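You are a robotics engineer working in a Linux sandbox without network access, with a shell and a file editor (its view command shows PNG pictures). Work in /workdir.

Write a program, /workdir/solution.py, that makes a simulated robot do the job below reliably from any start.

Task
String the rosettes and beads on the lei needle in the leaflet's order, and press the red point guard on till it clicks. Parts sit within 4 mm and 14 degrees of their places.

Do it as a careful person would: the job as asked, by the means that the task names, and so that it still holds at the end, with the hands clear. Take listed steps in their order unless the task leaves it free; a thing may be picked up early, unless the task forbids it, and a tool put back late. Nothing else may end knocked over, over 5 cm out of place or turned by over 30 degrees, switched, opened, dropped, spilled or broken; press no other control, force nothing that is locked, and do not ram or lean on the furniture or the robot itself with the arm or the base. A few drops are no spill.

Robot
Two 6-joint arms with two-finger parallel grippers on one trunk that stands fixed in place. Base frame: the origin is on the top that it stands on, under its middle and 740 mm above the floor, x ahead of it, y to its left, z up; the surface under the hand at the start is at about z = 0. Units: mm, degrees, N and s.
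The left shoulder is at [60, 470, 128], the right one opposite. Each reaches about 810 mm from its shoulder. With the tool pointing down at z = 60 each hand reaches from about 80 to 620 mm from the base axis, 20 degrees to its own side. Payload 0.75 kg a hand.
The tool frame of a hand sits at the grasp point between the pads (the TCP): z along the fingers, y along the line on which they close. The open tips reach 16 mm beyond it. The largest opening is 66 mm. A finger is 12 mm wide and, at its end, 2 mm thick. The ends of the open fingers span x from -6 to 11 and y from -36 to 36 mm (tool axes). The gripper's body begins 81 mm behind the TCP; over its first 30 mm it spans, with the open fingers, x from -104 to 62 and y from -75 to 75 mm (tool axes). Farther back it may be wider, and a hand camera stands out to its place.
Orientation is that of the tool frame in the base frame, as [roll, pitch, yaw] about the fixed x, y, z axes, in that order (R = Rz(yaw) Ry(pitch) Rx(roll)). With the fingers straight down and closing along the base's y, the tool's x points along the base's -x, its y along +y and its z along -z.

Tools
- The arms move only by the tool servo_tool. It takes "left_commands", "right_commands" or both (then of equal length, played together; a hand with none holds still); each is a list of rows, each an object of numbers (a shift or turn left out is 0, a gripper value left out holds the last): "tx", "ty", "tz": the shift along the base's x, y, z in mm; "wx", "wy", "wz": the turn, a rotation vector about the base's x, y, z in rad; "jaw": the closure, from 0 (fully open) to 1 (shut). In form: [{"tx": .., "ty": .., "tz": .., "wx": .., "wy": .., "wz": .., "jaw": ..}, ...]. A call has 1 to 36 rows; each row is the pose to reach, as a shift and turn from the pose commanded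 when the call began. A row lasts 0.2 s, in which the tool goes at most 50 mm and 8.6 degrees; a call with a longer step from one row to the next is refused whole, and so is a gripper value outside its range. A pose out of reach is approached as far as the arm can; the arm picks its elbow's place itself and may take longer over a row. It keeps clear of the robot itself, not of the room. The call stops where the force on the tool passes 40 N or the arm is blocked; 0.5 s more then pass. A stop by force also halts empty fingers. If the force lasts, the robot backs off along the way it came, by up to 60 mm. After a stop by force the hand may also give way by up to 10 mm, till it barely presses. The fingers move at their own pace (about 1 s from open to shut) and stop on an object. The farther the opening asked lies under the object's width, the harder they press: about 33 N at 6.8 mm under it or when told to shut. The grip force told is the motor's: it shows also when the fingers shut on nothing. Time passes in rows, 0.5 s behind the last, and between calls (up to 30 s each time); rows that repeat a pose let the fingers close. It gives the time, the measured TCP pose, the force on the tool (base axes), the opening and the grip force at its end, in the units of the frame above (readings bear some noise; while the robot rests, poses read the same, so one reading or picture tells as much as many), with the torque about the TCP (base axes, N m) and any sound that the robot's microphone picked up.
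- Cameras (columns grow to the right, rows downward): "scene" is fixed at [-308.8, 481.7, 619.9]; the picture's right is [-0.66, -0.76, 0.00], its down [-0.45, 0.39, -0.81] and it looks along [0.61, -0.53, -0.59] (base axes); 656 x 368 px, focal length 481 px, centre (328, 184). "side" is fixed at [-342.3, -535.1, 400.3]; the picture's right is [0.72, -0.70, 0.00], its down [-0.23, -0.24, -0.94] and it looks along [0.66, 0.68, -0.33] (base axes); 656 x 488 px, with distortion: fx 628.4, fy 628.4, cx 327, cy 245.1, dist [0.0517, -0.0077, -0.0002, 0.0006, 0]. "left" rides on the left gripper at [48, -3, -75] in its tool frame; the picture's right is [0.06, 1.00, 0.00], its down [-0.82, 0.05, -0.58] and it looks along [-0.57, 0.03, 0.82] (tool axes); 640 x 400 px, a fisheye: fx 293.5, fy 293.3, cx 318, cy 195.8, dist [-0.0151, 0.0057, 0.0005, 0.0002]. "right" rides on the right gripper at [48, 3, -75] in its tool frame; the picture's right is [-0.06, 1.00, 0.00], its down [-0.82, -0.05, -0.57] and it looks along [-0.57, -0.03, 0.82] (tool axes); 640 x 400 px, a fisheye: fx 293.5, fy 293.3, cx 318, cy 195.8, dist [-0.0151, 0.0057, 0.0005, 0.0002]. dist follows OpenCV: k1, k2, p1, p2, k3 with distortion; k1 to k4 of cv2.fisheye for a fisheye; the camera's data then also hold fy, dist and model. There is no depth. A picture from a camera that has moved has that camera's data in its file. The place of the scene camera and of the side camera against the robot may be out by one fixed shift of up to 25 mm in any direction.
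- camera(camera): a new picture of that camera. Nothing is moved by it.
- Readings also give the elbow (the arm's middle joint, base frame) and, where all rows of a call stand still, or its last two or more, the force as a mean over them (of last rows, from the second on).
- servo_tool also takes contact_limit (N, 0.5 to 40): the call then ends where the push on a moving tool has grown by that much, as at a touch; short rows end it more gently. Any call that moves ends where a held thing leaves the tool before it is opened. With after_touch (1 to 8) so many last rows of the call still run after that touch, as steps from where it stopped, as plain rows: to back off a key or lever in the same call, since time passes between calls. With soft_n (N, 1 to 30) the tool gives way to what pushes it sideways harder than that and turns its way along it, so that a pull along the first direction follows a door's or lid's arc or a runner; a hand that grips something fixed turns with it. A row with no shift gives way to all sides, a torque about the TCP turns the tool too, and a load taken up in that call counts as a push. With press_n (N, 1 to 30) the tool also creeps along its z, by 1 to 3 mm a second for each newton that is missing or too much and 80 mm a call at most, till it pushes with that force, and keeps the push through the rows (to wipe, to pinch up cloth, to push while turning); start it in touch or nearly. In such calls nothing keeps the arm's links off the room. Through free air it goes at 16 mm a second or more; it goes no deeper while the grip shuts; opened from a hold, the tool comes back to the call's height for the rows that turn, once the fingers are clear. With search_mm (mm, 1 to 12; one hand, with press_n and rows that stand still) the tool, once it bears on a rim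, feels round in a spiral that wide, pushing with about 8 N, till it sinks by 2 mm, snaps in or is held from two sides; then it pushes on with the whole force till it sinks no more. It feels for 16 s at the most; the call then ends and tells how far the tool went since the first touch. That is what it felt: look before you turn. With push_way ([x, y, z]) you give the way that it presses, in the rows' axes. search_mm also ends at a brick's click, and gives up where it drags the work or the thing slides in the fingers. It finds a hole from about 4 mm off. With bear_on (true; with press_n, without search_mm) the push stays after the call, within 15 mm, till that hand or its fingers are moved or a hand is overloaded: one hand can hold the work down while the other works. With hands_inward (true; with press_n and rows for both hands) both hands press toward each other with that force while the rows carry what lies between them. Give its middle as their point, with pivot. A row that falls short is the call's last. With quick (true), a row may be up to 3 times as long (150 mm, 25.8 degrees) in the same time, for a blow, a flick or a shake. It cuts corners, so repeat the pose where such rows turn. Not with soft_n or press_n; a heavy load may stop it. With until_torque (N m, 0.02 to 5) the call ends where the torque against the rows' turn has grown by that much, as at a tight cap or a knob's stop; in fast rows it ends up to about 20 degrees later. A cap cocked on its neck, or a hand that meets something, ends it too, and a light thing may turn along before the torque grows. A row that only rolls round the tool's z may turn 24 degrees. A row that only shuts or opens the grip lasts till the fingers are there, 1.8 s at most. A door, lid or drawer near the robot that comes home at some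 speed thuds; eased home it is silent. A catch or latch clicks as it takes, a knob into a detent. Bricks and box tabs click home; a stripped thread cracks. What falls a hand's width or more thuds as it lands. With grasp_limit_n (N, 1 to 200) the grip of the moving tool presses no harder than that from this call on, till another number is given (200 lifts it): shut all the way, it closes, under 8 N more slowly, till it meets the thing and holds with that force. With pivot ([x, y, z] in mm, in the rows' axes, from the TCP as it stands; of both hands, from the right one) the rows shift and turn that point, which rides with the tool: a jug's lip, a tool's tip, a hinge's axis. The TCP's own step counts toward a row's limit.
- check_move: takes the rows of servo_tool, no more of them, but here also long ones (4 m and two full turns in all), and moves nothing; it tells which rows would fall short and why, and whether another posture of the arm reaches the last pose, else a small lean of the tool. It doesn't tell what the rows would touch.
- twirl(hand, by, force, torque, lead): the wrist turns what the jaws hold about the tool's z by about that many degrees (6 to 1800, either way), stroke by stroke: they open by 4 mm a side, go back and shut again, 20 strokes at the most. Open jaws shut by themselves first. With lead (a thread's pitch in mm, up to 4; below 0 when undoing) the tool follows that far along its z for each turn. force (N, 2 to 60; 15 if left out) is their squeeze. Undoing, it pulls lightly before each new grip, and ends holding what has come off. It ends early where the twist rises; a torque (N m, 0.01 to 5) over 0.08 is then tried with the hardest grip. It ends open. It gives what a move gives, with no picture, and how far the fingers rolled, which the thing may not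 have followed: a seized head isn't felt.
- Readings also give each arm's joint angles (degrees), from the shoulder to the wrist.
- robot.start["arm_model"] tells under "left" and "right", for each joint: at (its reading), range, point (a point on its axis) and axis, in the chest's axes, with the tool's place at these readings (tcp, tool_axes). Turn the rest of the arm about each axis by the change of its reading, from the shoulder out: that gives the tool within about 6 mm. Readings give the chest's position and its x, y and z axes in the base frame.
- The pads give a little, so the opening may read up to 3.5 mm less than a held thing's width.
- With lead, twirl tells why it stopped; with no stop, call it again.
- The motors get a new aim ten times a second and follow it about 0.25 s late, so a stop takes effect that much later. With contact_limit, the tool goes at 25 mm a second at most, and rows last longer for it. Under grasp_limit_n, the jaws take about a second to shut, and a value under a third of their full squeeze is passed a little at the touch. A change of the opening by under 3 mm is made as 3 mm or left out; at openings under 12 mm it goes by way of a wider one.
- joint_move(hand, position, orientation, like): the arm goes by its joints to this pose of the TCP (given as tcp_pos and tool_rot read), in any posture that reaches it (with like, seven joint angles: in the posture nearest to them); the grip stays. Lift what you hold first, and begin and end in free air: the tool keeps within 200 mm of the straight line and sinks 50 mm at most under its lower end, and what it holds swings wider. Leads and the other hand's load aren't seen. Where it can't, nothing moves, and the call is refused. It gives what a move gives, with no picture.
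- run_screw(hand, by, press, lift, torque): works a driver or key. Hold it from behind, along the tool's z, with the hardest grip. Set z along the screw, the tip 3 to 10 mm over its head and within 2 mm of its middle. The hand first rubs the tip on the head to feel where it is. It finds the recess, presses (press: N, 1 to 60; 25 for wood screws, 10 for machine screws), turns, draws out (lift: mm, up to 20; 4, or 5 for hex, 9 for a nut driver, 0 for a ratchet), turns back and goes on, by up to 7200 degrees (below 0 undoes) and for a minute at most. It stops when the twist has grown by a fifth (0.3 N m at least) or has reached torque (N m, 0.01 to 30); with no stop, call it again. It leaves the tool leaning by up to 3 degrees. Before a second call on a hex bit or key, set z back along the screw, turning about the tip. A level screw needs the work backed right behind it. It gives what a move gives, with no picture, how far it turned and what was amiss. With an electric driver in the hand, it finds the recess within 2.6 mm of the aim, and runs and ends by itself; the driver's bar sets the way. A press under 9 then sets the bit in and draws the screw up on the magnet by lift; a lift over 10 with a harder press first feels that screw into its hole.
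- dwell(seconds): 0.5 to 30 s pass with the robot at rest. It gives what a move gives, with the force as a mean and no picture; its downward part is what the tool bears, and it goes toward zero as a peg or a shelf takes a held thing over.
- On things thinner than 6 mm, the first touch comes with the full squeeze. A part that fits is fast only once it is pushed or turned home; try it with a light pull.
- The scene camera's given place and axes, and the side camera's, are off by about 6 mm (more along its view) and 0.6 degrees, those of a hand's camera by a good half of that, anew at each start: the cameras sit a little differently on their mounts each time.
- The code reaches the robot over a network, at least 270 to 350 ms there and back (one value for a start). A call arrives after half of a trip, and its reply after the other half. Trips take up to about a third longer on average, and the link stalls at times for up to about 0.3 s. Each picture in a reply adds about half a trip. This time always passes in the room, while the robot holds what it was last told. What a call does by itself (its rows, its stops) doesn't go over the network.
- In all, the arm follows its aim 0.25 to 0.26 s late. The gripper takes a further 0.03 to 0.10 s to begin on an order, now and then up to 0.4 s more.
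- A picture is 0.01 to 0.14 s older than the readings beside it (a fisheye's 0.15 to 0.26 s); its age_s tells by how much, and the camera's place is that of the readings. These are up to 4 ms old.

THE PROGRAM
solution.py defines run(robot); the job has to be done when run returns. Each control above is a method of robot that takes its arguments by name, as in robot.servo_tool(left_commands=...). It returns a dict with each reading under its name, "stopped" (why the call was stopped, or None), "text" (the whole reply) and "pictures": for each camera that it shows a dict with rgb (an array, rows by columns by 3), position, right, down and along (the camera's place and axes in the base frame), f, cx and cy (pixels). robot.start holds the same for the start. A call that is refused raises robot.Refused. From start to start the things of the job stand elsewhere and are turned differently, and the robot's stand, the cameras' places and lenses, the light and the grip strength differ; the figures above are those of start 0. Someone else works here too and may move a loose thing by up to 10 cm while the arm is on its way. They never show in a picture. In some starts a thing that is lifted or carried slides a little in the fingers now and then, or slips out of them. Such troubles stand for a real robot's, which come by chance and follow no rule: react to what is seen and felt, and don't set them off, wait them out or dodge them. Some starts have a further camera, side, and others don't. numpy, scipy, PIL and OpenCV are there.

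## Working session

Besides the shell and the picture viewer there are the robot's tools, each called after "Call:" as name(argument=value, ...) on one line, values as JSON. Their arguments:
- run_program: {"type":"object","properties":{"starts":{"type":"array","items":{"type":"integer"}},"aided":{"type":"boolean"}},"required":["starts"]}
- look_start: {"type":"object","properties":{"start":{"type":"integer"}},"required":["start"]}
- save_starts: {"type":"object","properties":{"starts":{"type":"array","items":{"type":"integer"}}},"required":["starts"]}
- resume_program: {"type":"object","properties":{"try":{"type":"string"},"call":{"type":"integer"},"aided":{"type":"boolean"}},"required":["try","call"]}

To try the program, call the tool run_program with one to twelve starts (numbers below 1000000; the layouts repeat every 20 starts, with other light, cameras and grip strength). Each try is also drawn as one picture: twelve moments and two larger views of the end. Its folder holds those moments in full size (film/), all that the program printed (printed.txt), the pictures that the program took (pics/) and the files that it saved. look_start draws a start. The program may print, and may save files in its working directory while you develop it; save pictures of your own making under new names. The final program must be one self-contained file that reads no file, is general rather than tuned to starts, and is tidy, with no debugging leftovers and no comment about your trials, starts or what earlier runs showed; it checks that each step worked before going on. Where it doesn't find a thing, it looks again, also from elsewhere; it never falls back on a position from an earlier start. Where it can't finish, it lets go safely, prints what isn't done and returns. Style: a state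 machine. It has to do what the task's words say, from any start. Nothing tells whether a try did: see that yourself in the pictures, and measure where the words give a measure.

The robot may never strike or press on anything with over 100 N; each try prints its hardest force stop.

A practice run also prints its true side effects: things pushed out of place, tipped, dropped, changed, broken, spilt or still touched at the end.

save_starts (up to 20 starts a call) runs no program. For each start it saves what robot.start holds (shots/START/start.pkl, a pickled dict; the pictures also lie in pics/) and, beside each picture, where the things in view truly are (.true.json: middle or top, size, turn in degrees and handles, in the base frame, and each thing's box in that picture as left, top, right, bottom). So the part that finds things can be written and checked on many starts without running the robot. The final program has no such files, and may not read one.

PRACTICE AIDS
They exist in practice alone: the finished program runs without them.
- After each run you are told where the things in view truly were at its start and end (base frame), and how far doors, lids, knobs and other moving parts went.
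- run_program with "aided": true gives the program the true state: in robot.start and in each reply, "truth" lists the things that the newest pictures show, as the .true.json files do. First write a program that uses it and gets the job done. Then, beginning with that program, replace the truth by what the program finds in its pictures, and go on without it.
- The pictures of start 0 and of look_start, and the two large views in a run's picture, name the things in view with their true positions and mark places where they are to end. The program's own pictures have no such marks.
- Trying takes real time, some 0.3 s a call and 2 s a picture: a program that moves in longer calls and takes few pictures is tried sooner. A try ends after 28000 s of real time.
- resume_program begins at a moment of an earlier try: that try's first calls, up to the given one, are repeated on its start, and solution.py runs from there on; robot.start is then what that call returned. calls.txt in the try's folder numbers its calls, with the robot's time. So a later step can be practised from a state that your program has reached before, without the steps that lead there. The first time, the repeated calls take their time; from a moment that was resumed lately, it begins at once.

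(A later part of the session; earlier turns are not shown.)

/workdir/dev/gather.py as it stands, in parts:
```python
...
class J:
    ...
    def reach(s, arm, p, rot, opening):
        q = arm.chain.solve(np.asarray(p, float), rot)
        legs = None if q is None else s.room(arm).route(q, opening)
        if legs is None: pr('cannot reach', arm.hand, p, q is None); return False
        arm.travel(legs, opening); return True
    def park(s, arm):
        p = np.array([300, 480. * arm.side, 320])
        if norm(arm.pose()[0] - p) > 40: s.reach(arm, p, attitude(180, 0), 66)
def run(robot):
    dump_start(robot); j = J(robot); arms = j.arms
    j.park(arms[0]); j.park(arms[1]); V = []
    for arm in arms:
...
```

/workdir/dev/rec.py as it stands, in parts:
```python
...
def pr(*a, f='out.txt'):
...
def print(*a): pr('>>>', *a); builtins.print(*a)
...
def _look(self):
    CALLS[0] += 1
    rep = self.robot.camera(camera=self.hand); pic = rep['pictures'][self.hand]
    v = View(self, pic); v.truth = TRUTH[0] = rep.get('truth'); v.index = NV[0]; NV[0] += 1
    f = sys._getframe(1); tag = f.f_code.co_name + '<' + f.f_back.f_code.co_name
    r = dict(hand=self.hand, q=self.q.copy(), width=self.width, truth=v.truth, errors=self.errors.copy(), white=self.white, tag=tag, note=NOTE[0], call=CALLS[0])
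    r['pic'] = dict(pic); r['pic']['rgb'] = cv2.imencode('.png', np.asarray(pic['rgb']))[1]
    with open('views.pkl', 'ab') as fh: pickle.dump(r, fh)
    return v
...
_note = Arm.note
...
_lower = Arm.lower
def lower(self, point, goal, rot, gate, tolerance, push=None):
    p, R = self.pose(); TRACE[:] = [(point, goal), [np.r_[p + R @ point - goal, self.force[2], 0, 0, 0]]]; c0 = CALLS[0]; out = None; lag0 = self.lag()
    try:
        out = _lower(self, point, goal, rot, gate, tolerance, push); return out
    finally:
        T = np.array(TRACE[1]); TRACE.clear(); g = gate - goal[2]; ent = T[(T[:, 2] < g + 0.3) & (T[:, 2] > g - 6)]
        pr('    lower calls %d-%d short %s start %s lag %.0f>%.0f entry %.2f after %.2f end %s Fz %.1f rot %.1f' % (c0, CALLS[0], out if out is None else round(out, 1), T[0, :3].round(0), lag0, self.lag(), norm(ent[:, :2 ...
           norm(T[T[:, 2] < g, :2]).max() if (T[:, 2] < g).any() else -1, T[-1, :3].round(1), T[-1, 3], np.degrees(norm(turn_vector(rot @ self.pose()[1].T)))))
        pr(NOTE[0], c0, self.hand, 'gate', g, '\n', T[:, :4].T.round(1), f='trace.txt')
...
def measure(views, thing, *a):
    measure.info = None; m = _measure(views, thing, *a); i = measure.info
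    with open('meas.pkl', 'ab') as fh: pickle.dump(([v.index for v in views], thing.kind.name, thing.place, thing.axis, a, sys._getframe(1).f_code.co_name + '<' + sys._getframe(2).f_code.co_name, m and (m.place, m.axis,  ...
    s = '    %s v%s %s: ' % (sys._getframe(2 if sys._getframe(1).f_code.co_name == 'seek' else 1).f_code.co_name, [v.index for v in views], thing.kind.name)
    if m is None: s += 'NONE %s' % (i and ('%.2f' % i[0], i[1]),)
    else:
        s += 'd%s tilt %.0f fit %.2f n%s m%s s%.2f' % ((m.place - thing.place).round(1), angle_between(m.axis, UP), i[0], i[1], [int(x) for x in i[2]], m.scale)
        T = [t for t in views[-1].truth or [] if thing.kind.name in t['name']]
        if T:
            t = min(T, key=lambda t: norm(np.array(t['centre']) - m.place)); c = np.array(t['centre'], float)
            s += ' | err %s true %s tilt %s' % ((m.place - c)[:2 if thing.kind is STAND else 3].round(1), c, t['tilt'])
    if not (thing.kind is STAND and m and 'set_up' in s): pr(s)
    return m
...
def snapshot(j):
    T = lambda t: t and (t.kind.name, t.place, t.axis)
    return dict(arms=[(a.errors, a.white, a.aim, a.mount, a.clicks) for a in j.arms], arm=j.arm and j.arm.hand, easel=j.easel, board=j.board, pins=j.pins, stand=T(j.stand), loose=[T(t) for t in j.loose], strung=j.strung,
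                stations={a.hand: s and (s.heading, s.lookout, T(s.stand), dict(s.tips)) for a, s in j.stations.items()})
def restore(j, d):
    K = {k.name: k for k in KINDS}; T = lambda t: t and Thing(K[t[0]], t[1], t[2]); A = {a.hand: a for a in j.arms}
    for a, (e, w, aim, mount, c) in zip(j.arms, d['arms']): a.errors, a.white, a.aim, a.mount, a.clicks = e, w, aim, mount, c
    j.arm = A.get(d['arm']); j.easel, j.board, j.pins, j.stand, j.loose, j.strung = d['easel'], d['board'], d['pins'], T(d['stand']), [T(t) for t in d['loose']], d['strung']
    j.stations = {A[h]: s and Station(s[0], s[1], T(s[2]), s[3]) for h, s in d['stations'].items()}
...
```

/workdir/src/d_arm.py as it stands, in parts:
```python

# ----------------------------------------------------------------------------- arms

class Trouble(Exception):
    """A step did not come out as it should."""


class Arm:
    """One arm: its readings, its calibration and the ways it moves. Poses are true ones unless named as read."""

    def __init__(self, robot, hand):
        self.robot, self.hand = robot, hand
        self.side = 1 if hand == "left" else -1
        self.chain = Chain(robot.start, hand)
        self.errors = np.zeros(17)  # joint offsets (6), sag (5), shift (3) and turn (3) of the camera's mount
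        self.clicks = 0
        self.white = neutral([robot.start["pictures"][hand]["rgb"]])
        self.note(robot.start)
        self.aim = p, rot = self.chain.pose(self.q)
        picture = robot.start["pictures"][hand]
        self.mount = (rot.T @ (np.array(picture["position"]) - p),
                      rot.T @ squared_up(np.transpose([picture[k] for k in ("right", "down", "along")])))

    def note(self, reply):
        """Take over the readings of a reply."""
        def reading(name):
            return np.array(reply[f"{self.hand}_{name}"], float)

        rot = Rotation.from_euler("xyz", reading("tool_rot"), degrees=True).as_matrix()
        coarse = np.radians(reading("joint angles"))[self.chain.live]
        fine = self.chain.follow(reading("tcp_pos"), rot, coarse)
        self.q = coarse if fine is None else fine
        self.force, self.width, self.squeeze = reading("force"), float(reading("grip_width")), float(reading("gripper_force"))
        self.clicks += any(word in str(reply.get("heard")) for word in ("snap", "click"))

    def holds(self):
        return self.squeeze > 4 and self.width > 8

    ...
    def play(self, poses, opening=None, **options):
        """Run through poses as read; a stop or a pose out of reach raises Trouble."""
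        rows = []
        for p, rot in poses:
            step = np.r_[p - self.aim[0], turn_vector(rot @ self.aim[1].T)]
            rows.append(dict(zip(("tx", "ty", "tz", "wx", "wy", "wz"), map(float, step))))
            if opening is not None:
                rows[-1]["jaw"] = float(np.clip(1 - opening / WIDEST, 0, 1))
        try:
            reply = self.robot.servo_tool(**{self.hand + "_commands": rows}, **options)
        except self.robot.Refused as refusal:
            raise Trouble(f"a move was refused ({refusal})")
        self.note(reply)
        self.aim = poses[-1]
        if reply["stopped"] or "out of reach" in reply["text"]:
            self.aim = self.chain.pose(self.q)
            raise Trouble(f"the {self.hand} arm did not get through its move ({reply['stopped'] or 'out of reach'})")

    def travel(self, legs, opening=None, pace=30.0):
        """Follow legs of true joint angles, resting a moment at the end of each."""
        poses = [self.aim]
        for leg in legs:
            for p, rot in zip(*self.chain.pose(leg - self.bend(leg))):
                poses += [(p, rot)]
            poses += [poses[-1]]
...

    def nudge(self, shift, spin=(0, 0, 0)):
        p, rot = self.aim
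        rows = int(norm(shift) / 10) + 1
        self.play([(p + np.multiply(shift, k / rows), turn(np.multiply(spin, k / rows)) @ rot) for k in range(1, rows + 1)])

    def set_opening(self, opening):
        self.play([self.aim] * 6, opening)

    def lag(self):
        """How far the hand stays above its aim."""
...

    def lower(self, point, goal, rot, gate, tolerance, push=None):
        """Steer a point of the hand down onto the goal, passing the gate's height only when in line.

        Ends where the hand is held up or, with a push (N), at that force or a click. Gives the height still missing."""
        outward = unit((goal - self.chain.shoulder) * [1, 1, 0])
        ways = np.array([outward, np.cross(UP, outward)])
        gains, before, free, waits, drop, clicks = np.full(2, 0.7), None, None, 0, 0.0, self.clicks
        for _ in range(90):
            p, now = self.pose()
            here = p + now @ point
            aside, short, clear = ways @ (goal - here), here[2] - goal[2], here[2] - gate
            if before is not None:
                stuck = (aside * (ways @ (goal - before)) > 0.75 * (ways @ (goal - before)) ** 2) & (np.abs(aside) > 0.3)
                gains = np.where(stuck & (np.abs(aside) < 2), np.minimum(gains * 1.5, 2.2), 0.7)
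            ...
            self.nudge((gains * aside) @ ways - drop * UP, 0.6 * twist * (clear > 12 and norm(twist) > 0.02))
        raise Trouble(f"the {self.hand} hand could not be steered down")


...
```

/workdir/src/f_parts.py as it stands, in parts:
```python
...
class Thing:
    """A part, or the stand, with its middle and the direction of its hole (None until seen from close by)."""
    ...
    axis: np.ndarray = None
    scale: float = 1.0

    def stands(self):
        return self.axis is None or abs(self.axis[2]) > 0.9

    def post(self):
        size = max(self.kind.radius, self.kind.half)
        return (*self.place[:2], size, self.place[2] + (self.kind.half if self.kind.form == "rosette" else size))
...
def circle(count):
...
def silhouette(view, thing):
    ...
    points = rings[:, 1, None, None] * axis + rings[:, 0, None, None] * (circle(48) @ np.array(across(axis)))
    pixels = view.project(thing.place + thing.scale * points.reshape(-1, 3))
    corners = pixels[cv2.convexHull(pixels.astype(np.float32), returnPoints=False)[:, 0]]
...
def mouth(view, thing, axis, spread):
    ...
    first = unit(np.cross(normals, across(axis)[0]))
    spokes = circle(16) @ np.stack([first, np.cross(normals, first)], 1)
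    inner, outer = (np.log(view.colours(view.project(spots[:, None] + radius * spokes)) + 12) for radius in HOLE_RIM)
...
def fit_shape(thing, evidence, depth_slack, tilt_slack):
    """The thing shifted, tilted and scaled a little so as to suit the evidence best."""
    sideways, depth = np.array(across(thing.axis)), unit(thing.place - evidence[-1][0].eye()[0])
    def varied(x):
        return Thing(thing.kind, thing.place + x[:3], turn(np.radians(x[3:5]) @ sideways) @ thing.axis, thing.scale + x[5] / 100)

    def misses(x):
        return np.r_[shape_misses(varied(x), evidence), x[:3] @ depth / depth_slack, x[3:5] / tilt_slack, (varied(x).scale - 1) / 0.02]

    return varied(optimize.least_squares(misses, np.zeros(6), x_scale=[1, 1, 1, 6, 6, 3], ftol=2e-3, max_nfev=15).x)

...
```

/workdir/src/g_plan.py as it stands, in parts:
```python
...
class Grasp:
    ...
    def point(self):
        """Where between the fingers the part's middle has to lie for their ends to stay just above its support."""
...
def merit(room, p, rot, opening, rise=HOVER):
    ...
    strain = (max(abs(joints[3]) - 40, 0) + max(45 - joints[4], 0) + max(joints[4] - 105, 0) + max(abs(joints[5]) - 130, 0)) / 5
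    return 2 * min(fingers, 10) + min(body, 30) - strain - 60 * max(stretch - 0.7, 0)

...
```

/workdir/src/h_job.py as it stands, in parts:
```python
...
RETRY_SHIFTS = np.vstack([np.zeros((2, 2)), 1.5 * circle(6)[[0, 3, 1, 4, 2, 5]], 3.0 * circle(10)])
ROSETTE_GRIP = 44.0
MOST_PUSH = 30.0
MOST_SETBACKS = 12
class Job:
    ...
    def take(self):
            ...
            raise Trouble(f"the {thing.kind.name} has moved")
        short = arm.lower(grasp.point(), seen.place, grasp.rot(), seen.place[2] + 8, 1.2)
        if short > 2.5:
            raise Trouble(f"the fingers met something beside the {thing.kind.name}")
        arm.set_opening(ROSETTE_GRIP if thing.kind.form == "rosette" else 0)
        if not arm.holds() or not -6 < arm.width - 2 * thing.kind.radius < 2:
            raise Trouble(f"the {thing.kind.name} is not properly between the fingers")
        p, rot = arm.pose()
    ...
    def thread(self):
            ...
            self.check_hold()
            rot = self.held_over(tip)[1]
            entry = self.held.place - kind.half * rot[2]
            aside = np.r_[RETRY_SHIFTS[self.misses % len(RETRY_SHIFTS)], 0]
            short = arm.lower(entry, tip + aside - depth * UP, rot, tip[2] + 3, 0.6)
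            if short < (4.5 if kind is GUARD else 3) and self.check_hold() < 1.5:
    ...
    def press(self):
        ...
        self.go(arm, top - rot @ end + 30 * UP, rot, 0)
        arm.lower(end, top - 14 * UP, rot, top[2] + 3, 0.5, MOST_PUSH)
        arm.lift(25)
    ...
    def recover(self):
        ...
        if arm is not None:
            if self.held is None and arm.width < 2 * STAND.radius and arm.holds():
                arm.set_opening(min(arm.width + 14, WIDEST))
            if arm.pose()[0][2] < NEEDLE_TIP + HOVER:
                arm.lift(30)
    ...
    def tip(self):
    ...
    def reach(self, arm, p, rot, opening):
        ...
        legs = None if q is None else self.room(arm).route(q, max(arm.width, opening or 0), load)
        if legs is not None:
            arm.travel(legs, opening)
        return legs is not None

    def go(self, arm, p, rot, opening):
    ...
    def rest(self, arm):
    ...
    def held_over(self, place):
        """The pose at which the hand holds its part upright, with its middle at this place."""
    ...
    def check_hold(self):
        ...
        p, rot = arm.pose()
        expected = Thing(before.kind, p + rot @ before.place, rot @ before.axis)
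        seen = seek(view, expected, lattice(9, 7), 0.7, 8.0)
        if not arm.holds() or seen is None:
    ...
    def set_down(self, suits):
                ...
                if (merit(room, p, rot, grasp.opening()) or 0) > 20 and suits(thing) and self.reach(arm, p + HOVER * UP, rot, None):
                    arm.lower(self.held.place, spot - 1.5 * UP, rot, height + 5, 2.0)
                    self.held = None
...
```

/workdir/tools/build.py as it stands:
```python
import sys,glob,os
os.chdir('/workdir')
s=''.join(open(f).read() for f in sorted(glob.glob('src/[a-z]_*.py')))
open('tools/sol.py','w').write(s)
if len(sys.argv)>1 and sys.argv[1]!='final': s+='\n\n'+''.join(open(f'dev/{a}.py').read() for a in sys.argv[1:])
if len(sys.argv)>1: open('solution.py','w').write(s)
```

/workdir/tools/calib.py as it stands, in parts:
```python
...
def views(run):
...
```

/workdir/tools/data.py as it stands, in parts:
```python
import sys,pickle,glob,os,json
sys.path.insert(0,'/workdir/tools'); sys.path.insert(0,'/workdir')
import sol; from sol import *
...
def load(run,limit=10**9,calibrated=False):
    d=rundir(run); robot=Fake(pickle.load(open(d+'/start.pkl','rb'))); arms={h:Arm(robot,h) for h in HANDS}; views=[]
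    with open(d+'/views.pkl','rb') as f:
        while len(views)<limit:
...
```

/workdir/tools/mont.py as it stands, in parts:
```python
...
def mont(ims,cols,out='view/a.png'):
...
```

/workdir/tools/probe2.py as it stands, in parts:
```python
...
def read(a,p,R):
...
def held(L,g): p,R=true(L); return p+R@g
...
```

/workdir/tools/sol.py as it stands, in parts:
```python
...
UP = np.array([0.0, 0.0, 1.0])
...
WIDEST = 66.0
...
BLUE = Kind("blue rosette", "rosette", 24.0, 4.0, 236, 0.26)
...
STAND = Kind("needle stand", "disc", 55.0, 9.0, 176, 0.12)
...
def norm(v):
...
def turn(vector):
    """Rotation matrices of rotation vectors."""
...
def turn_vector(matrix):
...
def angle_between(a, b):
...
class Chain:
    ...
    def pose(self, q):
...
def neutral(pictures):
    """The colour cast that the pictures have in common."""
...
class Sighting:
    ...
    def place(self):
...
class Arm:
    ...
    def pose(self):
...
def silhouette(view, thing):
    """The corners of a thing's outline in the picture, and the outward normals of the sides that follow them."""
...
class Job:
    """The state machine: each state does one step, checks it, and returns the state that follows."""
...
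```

Call:
resume_program(try="runs/018_start0", call=165, aided=true)

```text
start 0: the program ran to its end; ended at 347 s after 54 calls; force stops 0; side effects: strung blue1 is still touched; picture: runs/020_start0/film.png
truly, at the start (base frame, mm): large black bead middle [265.0, -276.0, 20.0], turned 78.0 degrees; blue rosette middle [180.0, 335.0, 21.0], turned -90.0 degrees; purple bead middle [137.0, -42.0, 16.0], turned 47.0 degrees; pink rosette middle [180.0, 175.0, 21.0], turned -90.0 degrees; green bead middle [181.0, -295.0, 7.0], turned 61.0 degrees; white rosette middle [180.0, 255.0, 21.0], turned -90.0 degrees; large black bead middle [312.0, -226.0, 20.0], turned -68.0 degrees; pink rosette middle [270.0, 255.0, 21.0], turned -90.0 degrees; purple bead middle [386.0, 50.0, 7.0], turned 171.0 degrees; white rosette middle [270.0, 335.0, 21.0], turned -90.0 degrees; green bead middle [313.0, 82.0, 16.0], turned -11.0 degrees; blue rosette middle [270.0, 175.0, 21.0], turned -90.0 degrees; point guard middle [319.0, 134.0, 16.0], turned 54.0 degrees; lei needle board middle [245.0, 50.0, 12.0], turned -90.0 degrees; needle stand middle [210.0, 50.0, 103.0], turned -90.0 degrees; lei leaflet middle [532.0, 117.0, 133.0], turned -90.0 degrees
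truly, at the end (base frame, mm): large black bead middle [210.0, 51.0, 46.0], turned 5.0 degrees; blue rosette middle [176.0, 338.0, 52.0], turned -90.0 degrees; purple bead middle [137.0, -42.0, 16.0], turned 47.0 degrees; pink rosette middle [180.0, 175.0, 21.0], turned -90.0 degrees; green bead middle [181.0, -295.0, 7.0], turned 61.0 degrees; white rosette middle [180.0, 255.0, 21.0], turned -90.0 degrees; large black bead middle [312.0, -226.0, 20.0], turned -68.0 degrees; pink rosette middle [270.0, 255.0, 21.0], turned -90.0 degrees; purple bead middle [386.0, 50.0, 7.0], turned 171.0 degrees; white rosette middle [270.0, 335.0, 21.0], turned -90.0 degrees; green bead middle [313.0, 82.0, 16.0], turned -11.0 degrees; blue rosette middle [270.0, 175.0, 21.0], turned -93.0 degrees; point guard middle [318.0, 135.0, 16.0], turned 140.0 degrees; needle stand middle [210.0, 50.0, 103.0], turned -90.0 degrees; lei needle board middle [245.0, 50.0, 12.0], turned -90.0 degrees; teal t-shirt middle [465.0, -506.0, 28.0], its own corners (two of the hem, then the upper outer ends) [[402.0, -488.0, 2.0], [431.0, -575.0, 2.0], [461.0, -602.0, 1.0], [421.0, -424.0, 1.0]], the middle of its top edge [565.0, -527.0, 2.0], 20% lying open
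```

```bash
cd /workdir && cut -c1-200 runs/020_start0/out.txt; cat > tools/crops.py <<'E'
import sys,pickle,cv2,numpy as np,glob
sys.path.insert(0,'/workdir/tools'); from mont import mont
# crops.py run cols scale crop idx...   (views.pkl)
run=sorted(glob.glob(f'/workdir/runs/{sys.argv[1]}*'))[0]; cols=int(sys.argv[2]); sc=float(sys.argv[3]); crop=sys.argv[4]
V=[]
with open(run+'/views.pkl','rb') as f:
    while True:
        try: V.append(pickle.load(f))
        except EOFError: break
ims=[]
for i in map(int,sys.argv[5:] or range(len(V))):
    v=V[i]; im=cv2.imdecode(v['pic']['rgb'],1)[:,:,::-1]
    if crop!='-':
        x0,y0,x1,y1=map(int,crop.split(',')); im=im[y0:y1,x0:x1]
    im=cv2.resize(im,None,fx=sc,fy=sc,interpolation=cv2.INTER_CUBIC if sc>1 else cv2.INTER_AREA).copy()
    cv2.putText(im,'%d %s w%.1f'%(i,v['tag'].split('<')[0],v['width']),(5,15),0,0.5,(0,0,255),1); ims.append(im)
mont(ims,cols,'/workdir/view/a.png')
E
python3 tools/crops.py 020 4 1.3 190,80,450,290
```

```text
limit 3 ['39.5/5.6', '37.4/3.5', '37.4/3.9', '37.4/3.8', '37.4/3.1', '37.4/3.4']
shut w 37.4 sq 3.4 [180.0, 335.0, 21.0] -90.0 0 [48.0, 48.0, 8.0]
open 62.4/0.0
limit 6 ['38.4/3.6', '36.3/3.8', '36.4/3.6', '36.4/3.8', '36.4/3.4', '36.4/4.0']
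shut w 36.4 sq 4.0 [177.0, 337.0, 21.0] -90.0 0 [48.0, 48.0, 8.0]
open 62.3/0.1
limit 12 ['36.7/6.7', '33.3/8.4', '32.5/9.4', '32.5/9.9', '32.5/10.1', '32.5/9.9']
shut w 32.5 sq 9.9 [180.0, 335.0, 21.0] -90.0 0 [48.0, 48.0, 8.0]
open 61.5/0.1
limit 12 ['32.5/9.7', '32.1/9.9', '32.2/10.4', '32.2/10.8', '32.2/10.7', '32.2/9.9', '32.2/10.4', '32.2/10.5', '32.2/10.3']
lifted w 32.2 sq 10.3 [175.0, 340.0, 49.0] -90.0 1 [48.0, 48.0, 8.0]
limit 6 ['33.4/7.5', '33.4/7.9', '33.4/7.9', '33.4/7.9']
held w 33.4 sq 7.9 [176.0, 340.0, 51.0] -90.0 1 [48.0, 48.0, 8.0]
limit 20 ['30.8/18.2', '30.6/17.5', '30.6/17.5', '30.6/17.3']
held w 30.6 sq 17.3 [175.0, 339.0, 51.0] -90.0 0 [48.0, 48.0, 8.0]
limit 4 ['34.1/6.9', '34.8/6.1', '34.8/5.6', '34.8/6.2']
held w 34.8 sq 6.2 [176.0, 338.0, 51.0] -90.0 0 [48.0, 48.0, 8.0]
limit 12 ['32.8/11.0', '32.4/10.0', '32.4/10.1', '32.4/9.5']
held w 32.4 sq 9.5 [176.0, 338.0, 52.0] -90.0 0 [48.0, 48.0, 8.0]
```

View /workdir/view/a.png

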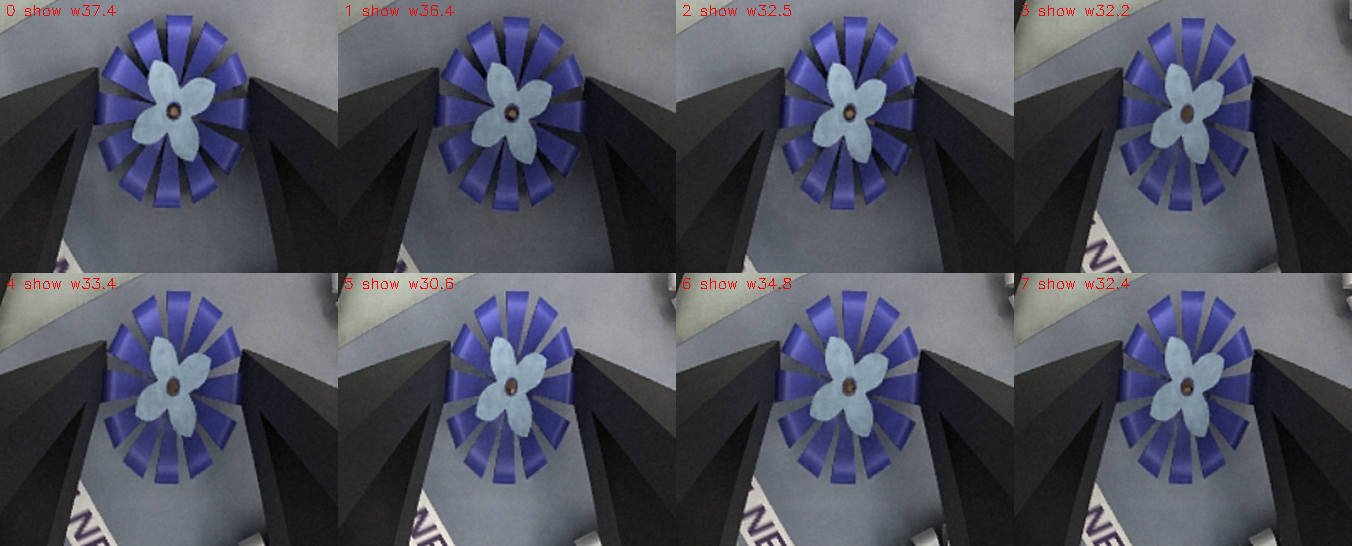

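```bash
cd /workdir && sed -n 236,246p runs/018_start0/calls.txt | cut -c1-300; sed -n 70,100p runs/018_start0/out.txt | cut -c1-200; python3 - <<'E'
import sys; sys.path.insert(0,'tools')
from data import *
robot,arms,views=load('018',calibrated=True)
for v in views[53:60]: print(v.index,v.tag,np.degrees(v.q).round(0),v.arm.chain.pose(v.q)[0].round(0))
print(np.degrees(arms['left'].chain.limits))
E
```

```text
236 373.5 s servo_tool
237 375.0 s servo_tool
238 376.6 s servo_tool
239 377.6 s servo_tool
240 383.7 s servo_tool
241 384.0 s camera
242 385.6 s servo_tool
243 387.1 s servo_tool
244 394.3 s servo_tool
245 394.6 s camera
246 396.6 s servo_tool
[242] recover 1 
[243] choose 1 
[243] inspect 1 blue rosette left h-165 l30 u30.0 [271. 176.  23.]
    inspect v[57, 58] blue rosette: d[-0.7  1.2  0.2] tilt 1 fit 0.39 n[56, 56] m[1, 1] s1.01 | err [-0.   2.4  2.5] true [270. 175.  21.] tilt 0
    take v[59] blue rosette: d[-0.2 -0.1  0.1] tilt 0 fit 0.19 n[48] m[1] s1.00 | err [-0.2  2.3  2.6] true [270. 175.  21.] tilt 0
    lower calls 249-258 short 0.0 start [ 1.  3. 30.] lag -3>-4 entry 2.25 after 2.25 end [ 0.9 -0.9 -0.1] Fz -0.1 rot 0.7
    call 259 heard None stopped stopped in row 4 (left hand): the held thing left the tool; the commanded pose is now the measured one w 44.1 F [-0.8  2.2  0.9] at [276.63 178.11  35.49]
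    width 44.1 squeeze 0.6 held None wanted [-2.    0.   12.84]
>>> Setback: the left arm did not get through its move (stopped in row 4 (left hand): the held thing left the tool; the commanded pose is now the measured one).
[259] recover 1 
[260] choose 1 
[260] inspect 1 blue rosette left h-180 l30 u30.0 [179. 336.  23.]
    inspect v[60, 61] blue rosette: d[-0.2  0.6 -0.4] tilt 2 fit 0.30 n[56, 54] m[1, 1] s1.01 | err [-0.8  1.5  1.3] true [180. 335.  21.] tilt 0
    take v[62] blue rosette: d[0.2 0.1 0.1] tilt 1 fit 0.16 n[48] m[1] s1.01 | err [-0.6  1.6  1.4] true [180. 335.  21.] tilt 0
    lower calls 266-278 short 0.0 start [ 3. -0. 38.] lag 4>6 entry 0.73 after 1.28 end [ 1.2 -0.4 -0.4] Fz 0.2 rot 1.0
    width 44.3 squeeze 0.9 held None wanted [-2.    0.   12.84]
>>> Setback: the blue rosette is not properly between the fingers.
[279] recover 1 
    call 280 heard None stopped stopped in row 4 (left hand): the held thing left the tool; the commanded pose is now the measured one w 43.9 F [-1.2 -0.1 -1.9] at [178.56 339.27  60.73]
>>> Setback: the left arm did not get through its move (stopped in row 4 (left hand): the held thing left the tool; the commanded pose is now the measured one).
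[280] recover 1 
[281] choose 1 
[281] inspect 1 blue rosette left h0 l30 u30.0 [270. 177.  23.]
    inspect v[63, 64] blue rosette: d[-2.  -0.8 -0.7] tilt 1 fit 0.42 n[56, 53] m[1, 1] s1.01 | err [-2.1  2.6  1.8] true [270. 174.  21.] tilt 0
    take v[65] blue rosette: d[-0.3 -0.3  0.2] tilt 0 fit 0.11 n[48] m[1] s1.01 | err [-2.4  2.3  2. ] true [270. 174.  21.] tilt 0
    lower calls 288-303 short 0.0 start [-1.  1. 27.] lag -7>-0 entry 2.85 after 2.85 end [-0.7  0.1 -1.5] Fz 0.8 rot 0.2
    width 44.2 squeeze 0.9 held None wanted [-2.    0.   12.84]
>>> Setback: the blue rosette is not properly between the fingers.
[304] recover 1 
    call 305 heard None stopped stopped in row 3 (left hand): the held thing left the tool; the commanded pose is now the measured one w 44.1 F [ 0.3 -1.5 -1.5] at [259.36 179.48  46.98]
>>> Setback: the left arm did not get through its move (stopped in row 3 (left hand): the held thing left the tool; the commanded pose is now the measured one).
53 look_round<inspect [ 51.  35.  72.  12. 100.  18.] [295. 122.  77.]
54 look_round<inspect [44. 33. 78.  8. 99. 11.] [326. 177.  68.]
55 take<g [49. 29. 88. 10. 92. 14.] [276. 170.  54.]
56 look_round<inspect [  7. -16. 140.  30.  69.  51.] [234. 354.  89.]
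57 look_round<inspect [38. 26. 88. 25. 85. 45.] [326. 157.  80.]
58 look_round<inspect [ 33.  19. 101.  23.  83.  38.] [307. 216.  73.]
59 take<g [ 40.  19. 103.  26.  77.  43.] [276. 177.  64.]
[[-175.  175.]
 [-104.   70.]
 [   2.  178.]
 [-175.  175.]
 [-105.  126.]
 [-175.  175.]]
```

```bash
cd /workdir && python3 - <<'E'
import re
def sub(f, a, b, n=1):
    s=open(f).read(); assert s.count(a)>=1, (f,a); open(f,'w').write(s.replace(a,b) if n==0 else s.replace(a,b,n))
d='src/d_arm.py'
sub(d,'''    """A step did not come out as it should."""
''','''    """A step did not come out as it should."""


class OutOfReach(Trouble):
    """The arm could not get to a pose."""
''')
sub(d,"        self.clicks = 0\n","        self.clicks, self.shut = 0, False\n")
sub(d,'''        self.force, self.width, self.squeeze = reading("force"), float(reading("grip_width")), float(reading("gripper_force"))
''','''        self.force, self.width = reading("force"), float(reading("grip_width"))
''')
sub(d,"return self.squeeze > 4 and self.width > 8","return self.shut and self.width > 8")
sub(d,'''        self.aim = poses[-1]
        if reply["stopped"] or "out of reach" in reply["text"]:
            self.aim = self.chain.pose(self.q)
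            raise Trouble(f"the {self.hand} arm did not get through its move ({reply['stopped'] or 'out of reach'})")
''','''        self.aim = self.chain.pose(self.q)
        self.shut |= opening == 0
        if reply["stopped"]:
            raise Trouble(f"the {self.hand} arm was {reply['stopped']}")
        if "out of reach" in reply["text"]:
            raise OutOfReach(f"the {self.hand} arm fell short of a pose")
        self.aim = poses[-1]
        self.shut &= not opening
''')
sub(d,'''        self.play([self.aim] * 6, opening)
''','''        self.play([self.aim] * 5, opening)

    def grip(self, force):
        """Shut the fingers with this force, and wait until they are at rest."""
        for rows in (6, 1, 1, 1, 1):
            before = self.width
            self.play([self.aim] * rows, 0, grasp_limit_n=force)
            if abs(self.width - before) < 0.6:
                break
''')
s=open(d).read()
i=s.index("        gains, before, free"); j=s.index('        raise Trouble(f"the {self.hand} hand could not be steered down")')
s=s[:i]+'''        earlier, height, free, waits, drop, clicks = np.zeros(2), None, None, 0, 0.0, self.clicks
        for _ in range(90):
            p, now = self.pose()
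            here = p + now @ point
            aside, short, clear = ways @ (goal - here), here[2] - goal[2], here[2] - gate
            if height is not None and (free is None or clear > 0 and height - here[2] > 0.6 * drop > 0):
                free = self.lag(), self.force[2]
            pressed, trailing = (self.force[2] - free[1], self.lag() - free[0]) if free and clear < 1 else (0, 0)
            held_up = trailing > 6 or trailing > 3 and pressed > 5
            if short < 0.6 or (held_up if push is None else pressed > push or self.clicks > clicks):
                return max(short, 0.0)
            if push is not None and pressed > 5 and norm(aside) > 2.5:
                break
            drop = min(np.clip(0.5 * clear, 1.8, 9) if clear > -2 else 3.0, max(short, 1.2))
            if 0 < clear < 3 and norm(aside) > tolerance and waits < 10:
                drop, waits = 0.0, waits + 1
            stuck = (np.abs(aside) > 0.4) & (aside * earlier > 0.7 * earlier ** 2)
            steer = 0.55 * aside * (np.abs(aside) > 0.25) + STICTION_STEP * np.sign(aside) * stuck
            earlier, height = aside, here[2]
            self.nudge(steer @ ways - drop * UP)
'''+s[j:]
s=s.replace('''class Trouble(Exception):''','''STICTION_STEP = 0.5  # how much farther the aim goes when the joints stick


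class Trouble(Exception):''',1).replace("# ----------------------------------------------------------------------------- arms\n\nSTICT","# ----------------------------------------------------------------------------- arms\n\nSTICT")
s=s.replace('''    def nudge(self, shift, spin=(0, 0, 0)):
        p, rot = self.aim
        rows = int(norm(shift) / 10) + 1
        self.play([(p + np.multiply(shift, k / rows), turn(np.multiply(spin, k / rows)) @ rot) for k in range(1, rows + 1)])
''','''    def nudge(self, shift):
        p, rot = self.aim
        rows = int(norm(shift) / 10) + 1
        self.play([(p + np.multiply(shift, k / rows), rot) for k in range(1, rows + 1)])
''')
s=s.replace("def lower(self, point, goal, rot, gate, tolerance, push=None):","def lower(self, point, goal, gate, tolerance, push=None):")
open(d,'w').write(s)

f='src/f_parts.py'
sub(f,'''    scale: float = 1.0

''','''    scale: float = 1.0
    pinch: tuple = (0.0, 0.0, 0.0)  # the way along which it is squashed; its square is the share of the width lost

    def shaped(self, offsets):
        return self.scale * (offsets - (offsets @ self.pinch)[..., None] * self.pinch)

''')
sub(f,"thing.place + thing.scale * points.reshape(-1, 3)","thing.place + thing.shaped(points.reshape(-1, 3))")
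sub(f,"spokes = circle(16) @ np.stack([first, np.cross(normals, first)], 1)","spokes = thing.shaped(circle(16) @ np.stack([first, np.cross(normals, first)], 1))")
sub(f,"return Thing(thing.kind, thing.place + x[:3], turn(np.radians(x[3:5]) @ sideways) @ thing.axis, thing.scale + x[5] / 100)",
      "return replace(thing, place=thing.place + x[:3], axis=turn(np.radians(x[3:5]) @ sideways) @ thing.axis, scale=thing.scale + x[5] / 100)")
g='src/g_plan.py'
sub(g,"- strain - 60 * max(stretch - 0.7, 0)","- strain - 60 * max(stretch - 0.7, 0.47 - stretch, 0)")
h='src/h_job.py'
sub(h,"ROSETTE_GRIP = 44.0\n",'GRIPS = {"bead": 25.0, "guard": 20.0, "rosette": 8.0}\n')
sub(h,"arm.lower(grasp.point(), seen.place, grasp.rot(), seen.place[2] + 8, 1.2)","arm.lower(grasp.point(), seen.place, seen.place[2] + 8, 1.2)")
sub(h,'''        arm.set_opening(ROSETTE_GRIP if thing.kind.form == "rosette" else 0)
        if not arm.holds() or not -6 < arm.width - 2 * thing.kind.radius < 2:
''','''        arm.grip(GRIPS[thing.kind.form])
        if not (-20 if thing.kind.form == "rosette" else -4) < arm.width - 2 * thing.kind.radius < 2:
''')
sub(h,"arm.lower(entry, tip + aside - depth * UP, rot, tip[2] + 3, 0.6)","arm.lower(entry, tip + aside - depth * UP, tip[2] + 3, 0.6)")
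sub(h,'''            rot = self.held_over(tip)[1]
            entry = self.held.place - kind.half * rot[2]
''','''            entry = self.held.place - kind.half * self.held_over(tip)[1][2]
''')
sub(h,"arm.lower(end, top - 14 * UP, rot, top[2] + 3, 0.5, MOST_PUSH)","arm.lower(end, top - 14 * UP, top[2] + 3, 0.5, MOST_PUSH)")
sub(h,"arm.lower(self.held.place, spot - 1.5 * UP, rot, height + 5, 2.0)","arm.lower(self.held.place, spot - 1.5 * UP, height + 5, 2.0)")
sub(h,'''            if self.held is None and arm.width < 2 * STAND.radius and arm.holds():
                arm.set_opening(min(arm.width + 14, WIDEST))
''','''            if self.held is None and arm.shut:
                arm.set_opening(min(1.5 * arm.width + 14, WIDEST))
''')
sub(h,'''        if legs is not None:
            arm.travel(legs, opening)
        return legs is not None
''','''        if legs is None:
            return False
        try:
            arm.travel(legs, opening)
        except OutOfReach:
            return False
        return True
''')
sub(h,'''        expected = Thing(before.kind, p + rot @ before.place, rot @ before.axis)
''','''        squash = max(1 - (arm.width + 1) / (2 * before.kind.radius), 0) * (before.kind.form == "rosette")
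        expected = Thing(before.kind, p + rot @ before.place, rot @ before.axis, pinch=np.sqrt(squash) * rot[:, 1])
''')
r='dev/rec.py'
sub(r,"def lower(self, point, goal, rot, gate, tolerance, push=None):","def lower(self, point, goal, gate, tolerance, push=None):")
sub(r,"_lower(self, point, goal, rot, gate, tolerance, push)","_lower(self, point, goal, gate, tolerance, push)")
sub(r,"np.degrees(norm(turn_vector(rot @ self.pose()[1].T)))","np.degrees(norm(turn_vector(self.aim[1] @ self.chain.pose(self.q)[1].T)))")
sub(r,"    CALLS[0] += 1\n    if reply.get('heard')","    CALLS[0] += 1; self.squeeze = reply[self.hand + '_gripper_force']\n    if 'out of reach' in reply['text']: pr('    OOR', [l for l in reply['text'].split('\\n') if 'out of reach' in l], np.degrees(self.q).round())\n    if reply.get('heard')")
sub(r,"thing.kind.name, thing.place, thing.axis, a,","thing.kind.name, thing.place, thing.axis, a + (thing.pinch,),")
E
python3 tools/build.py && cat > /tmp/t7.py <<'E'
import sys; sys.path.insert(0,'/workdir/tools')
from data import *
import pickle
st=pickle.load(open('/workdir/runs/018_start0/start.pkl','rb'))
r18,a18,v18=load('018',limit=48,calibrated=True)
robot,arms,views=load('020')
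for v in views:
    v.arm=a18['left']; v.errors=None
    a=v.arm; a.q=v.q; p,R=a.pose()
    a.white=neutral([x.rgb for x in v18 if x.arm is a][:8])
    T=min((t for t in v.truth if 'blue' in t['name']),key=lambda t:norm(np.array(t['centre'])-p))
    for off in (-1,1,3):
        sq=max(1-(v.width+off)/48,0)
        m=measure([v],Thing(BLUE,p+R@[-2,0,12.8],UP,pinch=np.sqrt(sq)*R[:,1]),0.7,8.0); i=measure.info
        print(v.width,off,m and ((m.place-p)@R).round(2),m and round(angle_between(m.axis,UP)),m and round(m.scale,3),round(i[0],2),i[1],i[2])
E
python3 /tmp/t7.py
```

```text
Traceback (most recent call last):
  File "/tmp/t7.py", line 6, in <module>
    robot,arms,views=load('020')
                     ~~~~^^^^^^^
  File "/workdir/tools/data.py", line 11, in load
    d=rundir(run); robot=Fake(pickle.load(open(d+'/start.pkl','rb'))); arms={h:Arm(robot,h) for h in HANDS}; views=[]
                                                                               ~~~^^^^^^^^^
  File "/workdir/tools/sol.py", line 440, in __init__
    self.white = neutral([robot.start["pictures"][hand]["rgb"]])
                          ~~~~~~~~~~~~~~~~~~~~~~~^^^^^^
KeyError: 'left'
```

```bash
cd /workdir && cp runs/018_start0/start.pkl runs/020_start0/start.pkl && python3 /tmp/t7.py
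```

```text
37.4 -1 [-2.17  0.09 11.85] 2 1.021 0.66 [33] [True]
37.4 1 [-2.35  0.2  12.03] 1 1.011 0.51 [33] [True]
37.4 3 [-2.55  0.37 12.29] 4 1.004 0.85 [29] [True]
36.4 -1 [-2.6   0.13 11.41] 1 1.022 0.67 [31] [True]
36.4 1 [-2.81  0.23 11.73] 1 1.012 0.23 [30] [True]
36.4 3 [-3.05  0.29 12.12] 2 1.004 0.74 [29] [True]
32.5 -1 [-2.64  0.1  11.68] 1 1.014 0.74 [32] [True]
32.5 1 [-2.7   0.31 11.79] 3 1.011 0.7 [32] [True]
32.5 3 [-2.92  0.37 12.01] 4 1.006 0.82 [29] [True]
32.2 -1 [-2.68  0.08 11.39] 3 1.028 0.9 [36] [True]
32.2 1 [-2.98  0.12 11.77] 2 1.008 0.68 [36] [True]
32.2 3 [-3.15  0.08 12.27] 3 1.0 1.01 [34] [True]
33.4 -1 [-2.72  0.02 11.28] 2 1.031 0.87 [36] [True]
33.4 1 [-3.02 -0.02 11.73] 2 1.012 0.66 [36] [True]
33.4 3 [-3.21  0.1  12.34] 4 0.998 1.0 [36] [True]
30.6 -1 [-2.81  0.06 11.49] 2 1.018 1.03 [38] [True]
30.6 1 [-3.08  0.04 11.85] 1 1.008 0.9 [36] [True]
30.6 3 [-3.16  0.05 12.29] 3 1.0 0.97 [33] [True]
34.8 -1 [-2.77  0.2  11.45] 3 1.018 0.94 [36] [True]
34.8 1 [-2.96  0.06 11.67] 1 1.012 0.52 [36] [True]
34.8 3 [-3.25  0.09 12.35] 3 0.996 0.97 [34] [True]
32.4 -1 [-2.73  0.23 11.43] 4 1.02 0.97 [37] [True]
32.4 1 [-3.01  0.01 11.7 ] 2 1.011 0.65 [36] [True]
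32.4 3 [-3.19  0.1  12.26] 3 0.998 0.98 [35] [True]
```

```bash
cd /workdir && python3 - <<'E'
def sub(f, a, b):
    s=open(f).read(); assert s.count(a)>=1, (f,a); open(f,'w').write(s.replace(a,b,1))
f='src/f_parts.py'
sub(f,"        return replace(thing, place=thing.place + x[:3], axis=turn(np.radians(x[3:5]) @ sideways) @ thing.axis, scale=thing.scale + x[5] / 100)",
"""        return Thing(thing.kind, thing.place + x[:3], turn(np.radians(x[3:5]) @ sideways) @ thing.axis,
                     thing.scale + x[5] / 100, np.multiply(thing.pinch, 1 + x[6] / 100))""")
sub(f,"x[3:5] / tilt_slack, (varied(x).scale - 1) / 0.02]","x[3:5] / tilt_slack,\n                     (varied(x).scale - 1) / 0.02, x[6] / 10]")
sub(f,"np.zeros(6), x_scale=[1, 1, 1, 6, 6, 3]","np.zeros(7), x_scale=[1, 1, 1, 6, 6, 3, 6]")
sub(f,"The thing shifted, tilted and scaled a little","The thing shifted, tilted, scaled and squashed a little")
E
python3 tools/build.py && sed -i 's/round(i\[0\],2),/m and round(48*(1-m.pinch@m.pinch)*m.scale-v.width,1),round(i[0],2),/' /tmp/t7.py && python3 /tmp/t7.py
```

```text
37.4 -1 [-2.35  0.2  12.03] 1 1.011 1.4 0.51 [33] [True]
37.4 1 [-2.35  0.2  12.02] 1 1.011 1.3 0.51 [33] [True]
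37.4 3 [-2.36  0.2  12.03] 1 1.011 1.4 0.51 [33] [True]
36.4 -1 [-2.77  0.22 11.66] 1 1.013 1.3 0.21 [30] [True]
36.4 1 [-2.78  0.22 11.67] 1 1.013 1.3 0.21 [30] [True]
36.4 3 [-2.78  0.22 11.68] 1 1.013 1.3 0.22 [30] [True]
32.5 -1 [-2.73  0.3  11.83] 3 1.011 1.5 0.7 [32] [True]
32.5 1 [-2.73  0.29 11.82] 3 1.011 1.5 0.7 [32] [True]
32.5 3 [-2.7   0.2  11.78] 1 1.011 2.0 0.64 [31] [True]
32.2 -1 [-3.    0.08 11.76] 1 1.01 1.1 0.75 [37] [True]
32.2 1 [-2.99  0.08 11.75] 1 1.01 1.1 0.74 [37] [True]
32.2 3 [-3.01  0.09 11.8 ] 1 1.011 1.1 0.67 [36] [True]
33.4 -1 [-3.02 -0.03 11.72] 2 1.011 1.5 0.67 [36] [True]
33.4 1 [-3.02 -0.02 11.73] 2 1.011 1.5 0.66 [36] [True]
33.4 3 [-3.02  0.01 11.74] 2 1.011 1.4 0.66 [36] [True]
30.6 -1 [-3.05 -0.08 11.75] 4 1.01 1.6 0.8 [34] [True]
30.6 1 [-3.03  0.2  12.03] 3 1.006 1.3 0.89 [35] [True]
30.6 3 [-3.04 -0.09 11.73] 3 1.009 1.6 0.79 [34] [True]
34.8 -1 [-2.97  0.04 11.68] 1 1.012 1.4 0.51 [36] [True]
34.8 1 [-2.96  0.04 11.67] 1 1.012 1.4 0.52 [36] [True]
34.8 3 [-2.99  0.02 11.68] 1 1.011 1.3 0.51 [35] [True]
32.4 -1 [-3.02 -0.   11.74] 2 1.011 1.5 0.66 [36] [True]
32.4 1 [-3.05  0.   11.78] 2 1.011 1.5 0.66 [36] [True]
32.4 3 [-3.03 -0.   11.73] 2 1.01 1.5 0.65 [36] [True]
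```

```bash
cd /workdir && cat >> /tmp/t7.py <<'E'
ims=[]
for v in [views[k] for k in (1,3,7)]:
    a=v.arm; a.q=v.q; p,R=a.pose(); sq=max(1-(v.width+1.4)/48,0)
    m=measure([v],Thing(BLUE,p+R@[-2,0,12.8],UP,pinch=np.sqrt(sq)*R[:,1]),0.7,8.0); i=measure.info
    im=cv2.resize(bgr(v)[80:260,240:400],None,fx=3,fy=3,interpolation=cv2.INTER_CUBIC); f=lambda px:((np.array(px)-[240,80]+.5)*3).astype(int)
    cv2.polylines(im,[f(silhouette(v,m)[0])],True,(0,255,0),1)
    for q in i[3][0]: cv2.circle(im,tuple(map(int,f(q))),2,(0,0,255),-1)
    cv2.circle(im,tuple(map(int,f(i[4][0]))),2,(0,255,255),-1); ims.append(im)
mont(ims,3,'/workdir/view/a.png')
E
python3 /tmp/t7.py >/dev/null
```

```text
(no output)
```

View /workdir/view/a.png

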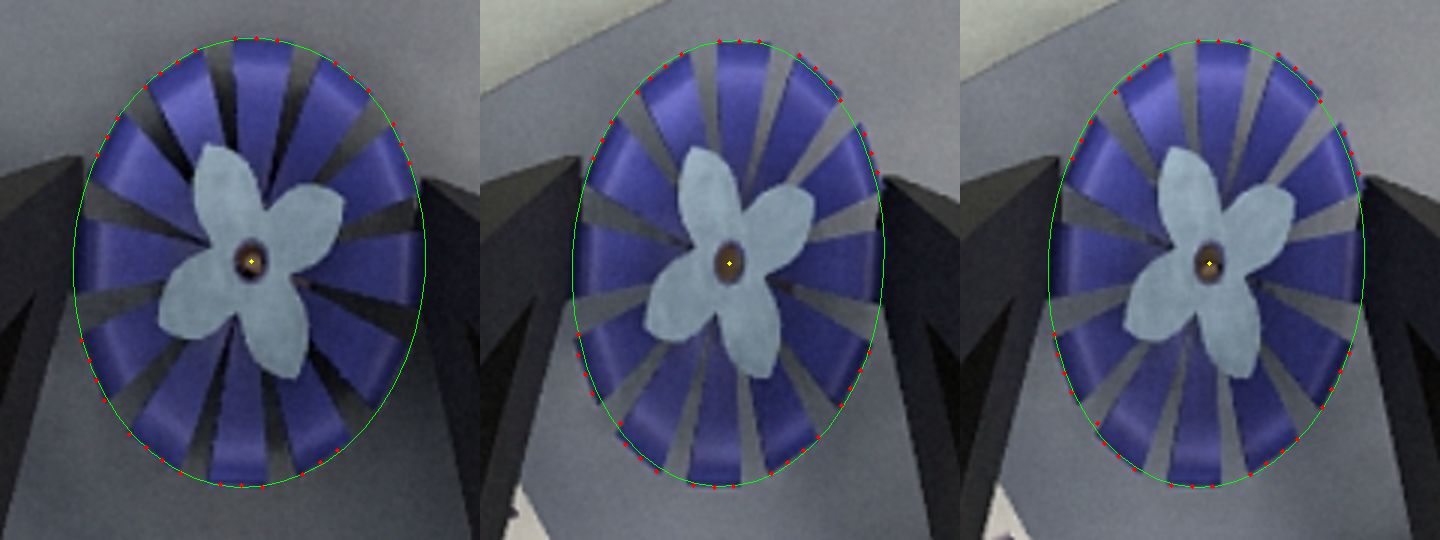

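```bash
cd /workdir && python3 - <<'E'
def sub(f, a, b):
    s=open(f).read(); assert s.count(a)>=1, (f,a); open(f,'w').write(s.replace(a,b,1))
f='src/f_parts.py'
sub(f,"np.multiply(thing.pinch, 1 + x[6] / 100))","thing.pinch + np.any(thing.pinch) * x[6:] @ sideways / 100)")
sub(f,"(varied(x).scale - 1) / 0.02, x[6] / 10]","(varied(x).scale - 1) / 0.02, x[6:] / 10]")
sub(f,"np.zeros(7), x_scale=[1, 1, 1, 6, 6, 3, 6]","np.zeros(8), x_scale=[1, 1, 1, 6, 6, 3, 6, 6]")
sub('src/h_job.py',"(arm.width + 1) /","(arm.width + 1.4) /")
E
python3 tools/build.py && python3 /tmp/t7.py | awk '$2==1'
```

```text
37.4 1 [-2.32  0.14 12.01] 1 1.011 1.0 0.15 [33] [True]
36.4 1 [-2.76  0.19 11.67] 1 1.014 1.1 0.14 [30] [True]
32.5 1 [-2.68  0.16 11.77] 0 1.013 1.2 0.18 [32] [True]
32.2 1 [-2.92  0.07 11.65] 1 1.013 1.6 0.18 [36] [True]
33.4 1 [-2.92  0.06 11.63] 1 1.013 1.4 0.13 [36] [True]
30.6 1 [-2.9   0.08 11.64] 1 1.013 1.5 0.16 [35] [True]
34.8 1 [-2.92  0.08 11.64] 1 1.013 1.4 0.14 [36] [True]
32.4 1 [-2.93  0.07 11.63] 1 1.013 1.5 0.17 [36] [True]
```

```bash
cd /workdir && head -3 runs/020_start0/calls.txt; tail -2 runs/020_start0/calls.txt; cat > dev/res.py <<'E'
def run(robot):
    d, call = open('/workdir/dev/resume.txt').read().split()[:2]; call = int(call); d = '/workdir/' + d
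    st = pickle.load(open(d + '/start.pkl', 'rb')); pickle.dump(st, open('start.pkl', 'wb')); now = robot.start
    class R0: start = st
    job = Job(R0); snap = None
    with open(d + '/job.pkl', 'rb') as fh:
        while True:
            try: c, name, s = pickle.load(fh)
            except EOFError: break
            if c == call and snap is None: snap = name, s
    restore(job, snap[1]); CALLS[0] = call
    for a in job.arms:
        a.robot = robot; a.squeeze = 0
        if a.hand + '_tcp_pos' in now: _note(a, now)
    job.survey_, job.survey = job.survey, getattr(job, snap[0]); t = time.time()
    job.run(); pr('real time %.0f cpu %.0f' % (time.time() - t, time.process_time()))
E
python3 - <<'E'
def sub(f, a, b):
    s=open(f).read(); assert s.count(a)>=1, (f,a); open(f,'w').write(s.replace(a,b,1))
r='/workdir/dev/rec.py'
sub(r,"(a.errors, a.white, a.aim, a.mount, a.clicks) for a in j.arms","(a.errors, a.white, a.aim, a.mount, a.clicks, a.q, a.width, a.shut) for a in j.arms")
sub(r,"for a, (e, w, aim, mount, c) in zip(j.arms, d['arms']): a.errors, a.white, a.aim, a.mount, a.clicks = e, w, aim, mount, c","for a, x in zip(j.arms, d['arms']): a.errors, a.white, a.aim, a.mount, a.clicks, a.q, a.width, a.shut = x")
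E
python3 tools/build.py rec
```

```text
1 3.7 s servo_tool
2 9.0 s servo_tool
3 13.2 s servo_tool
218 346.1 s servo_tool
219 346.4 s camera
```

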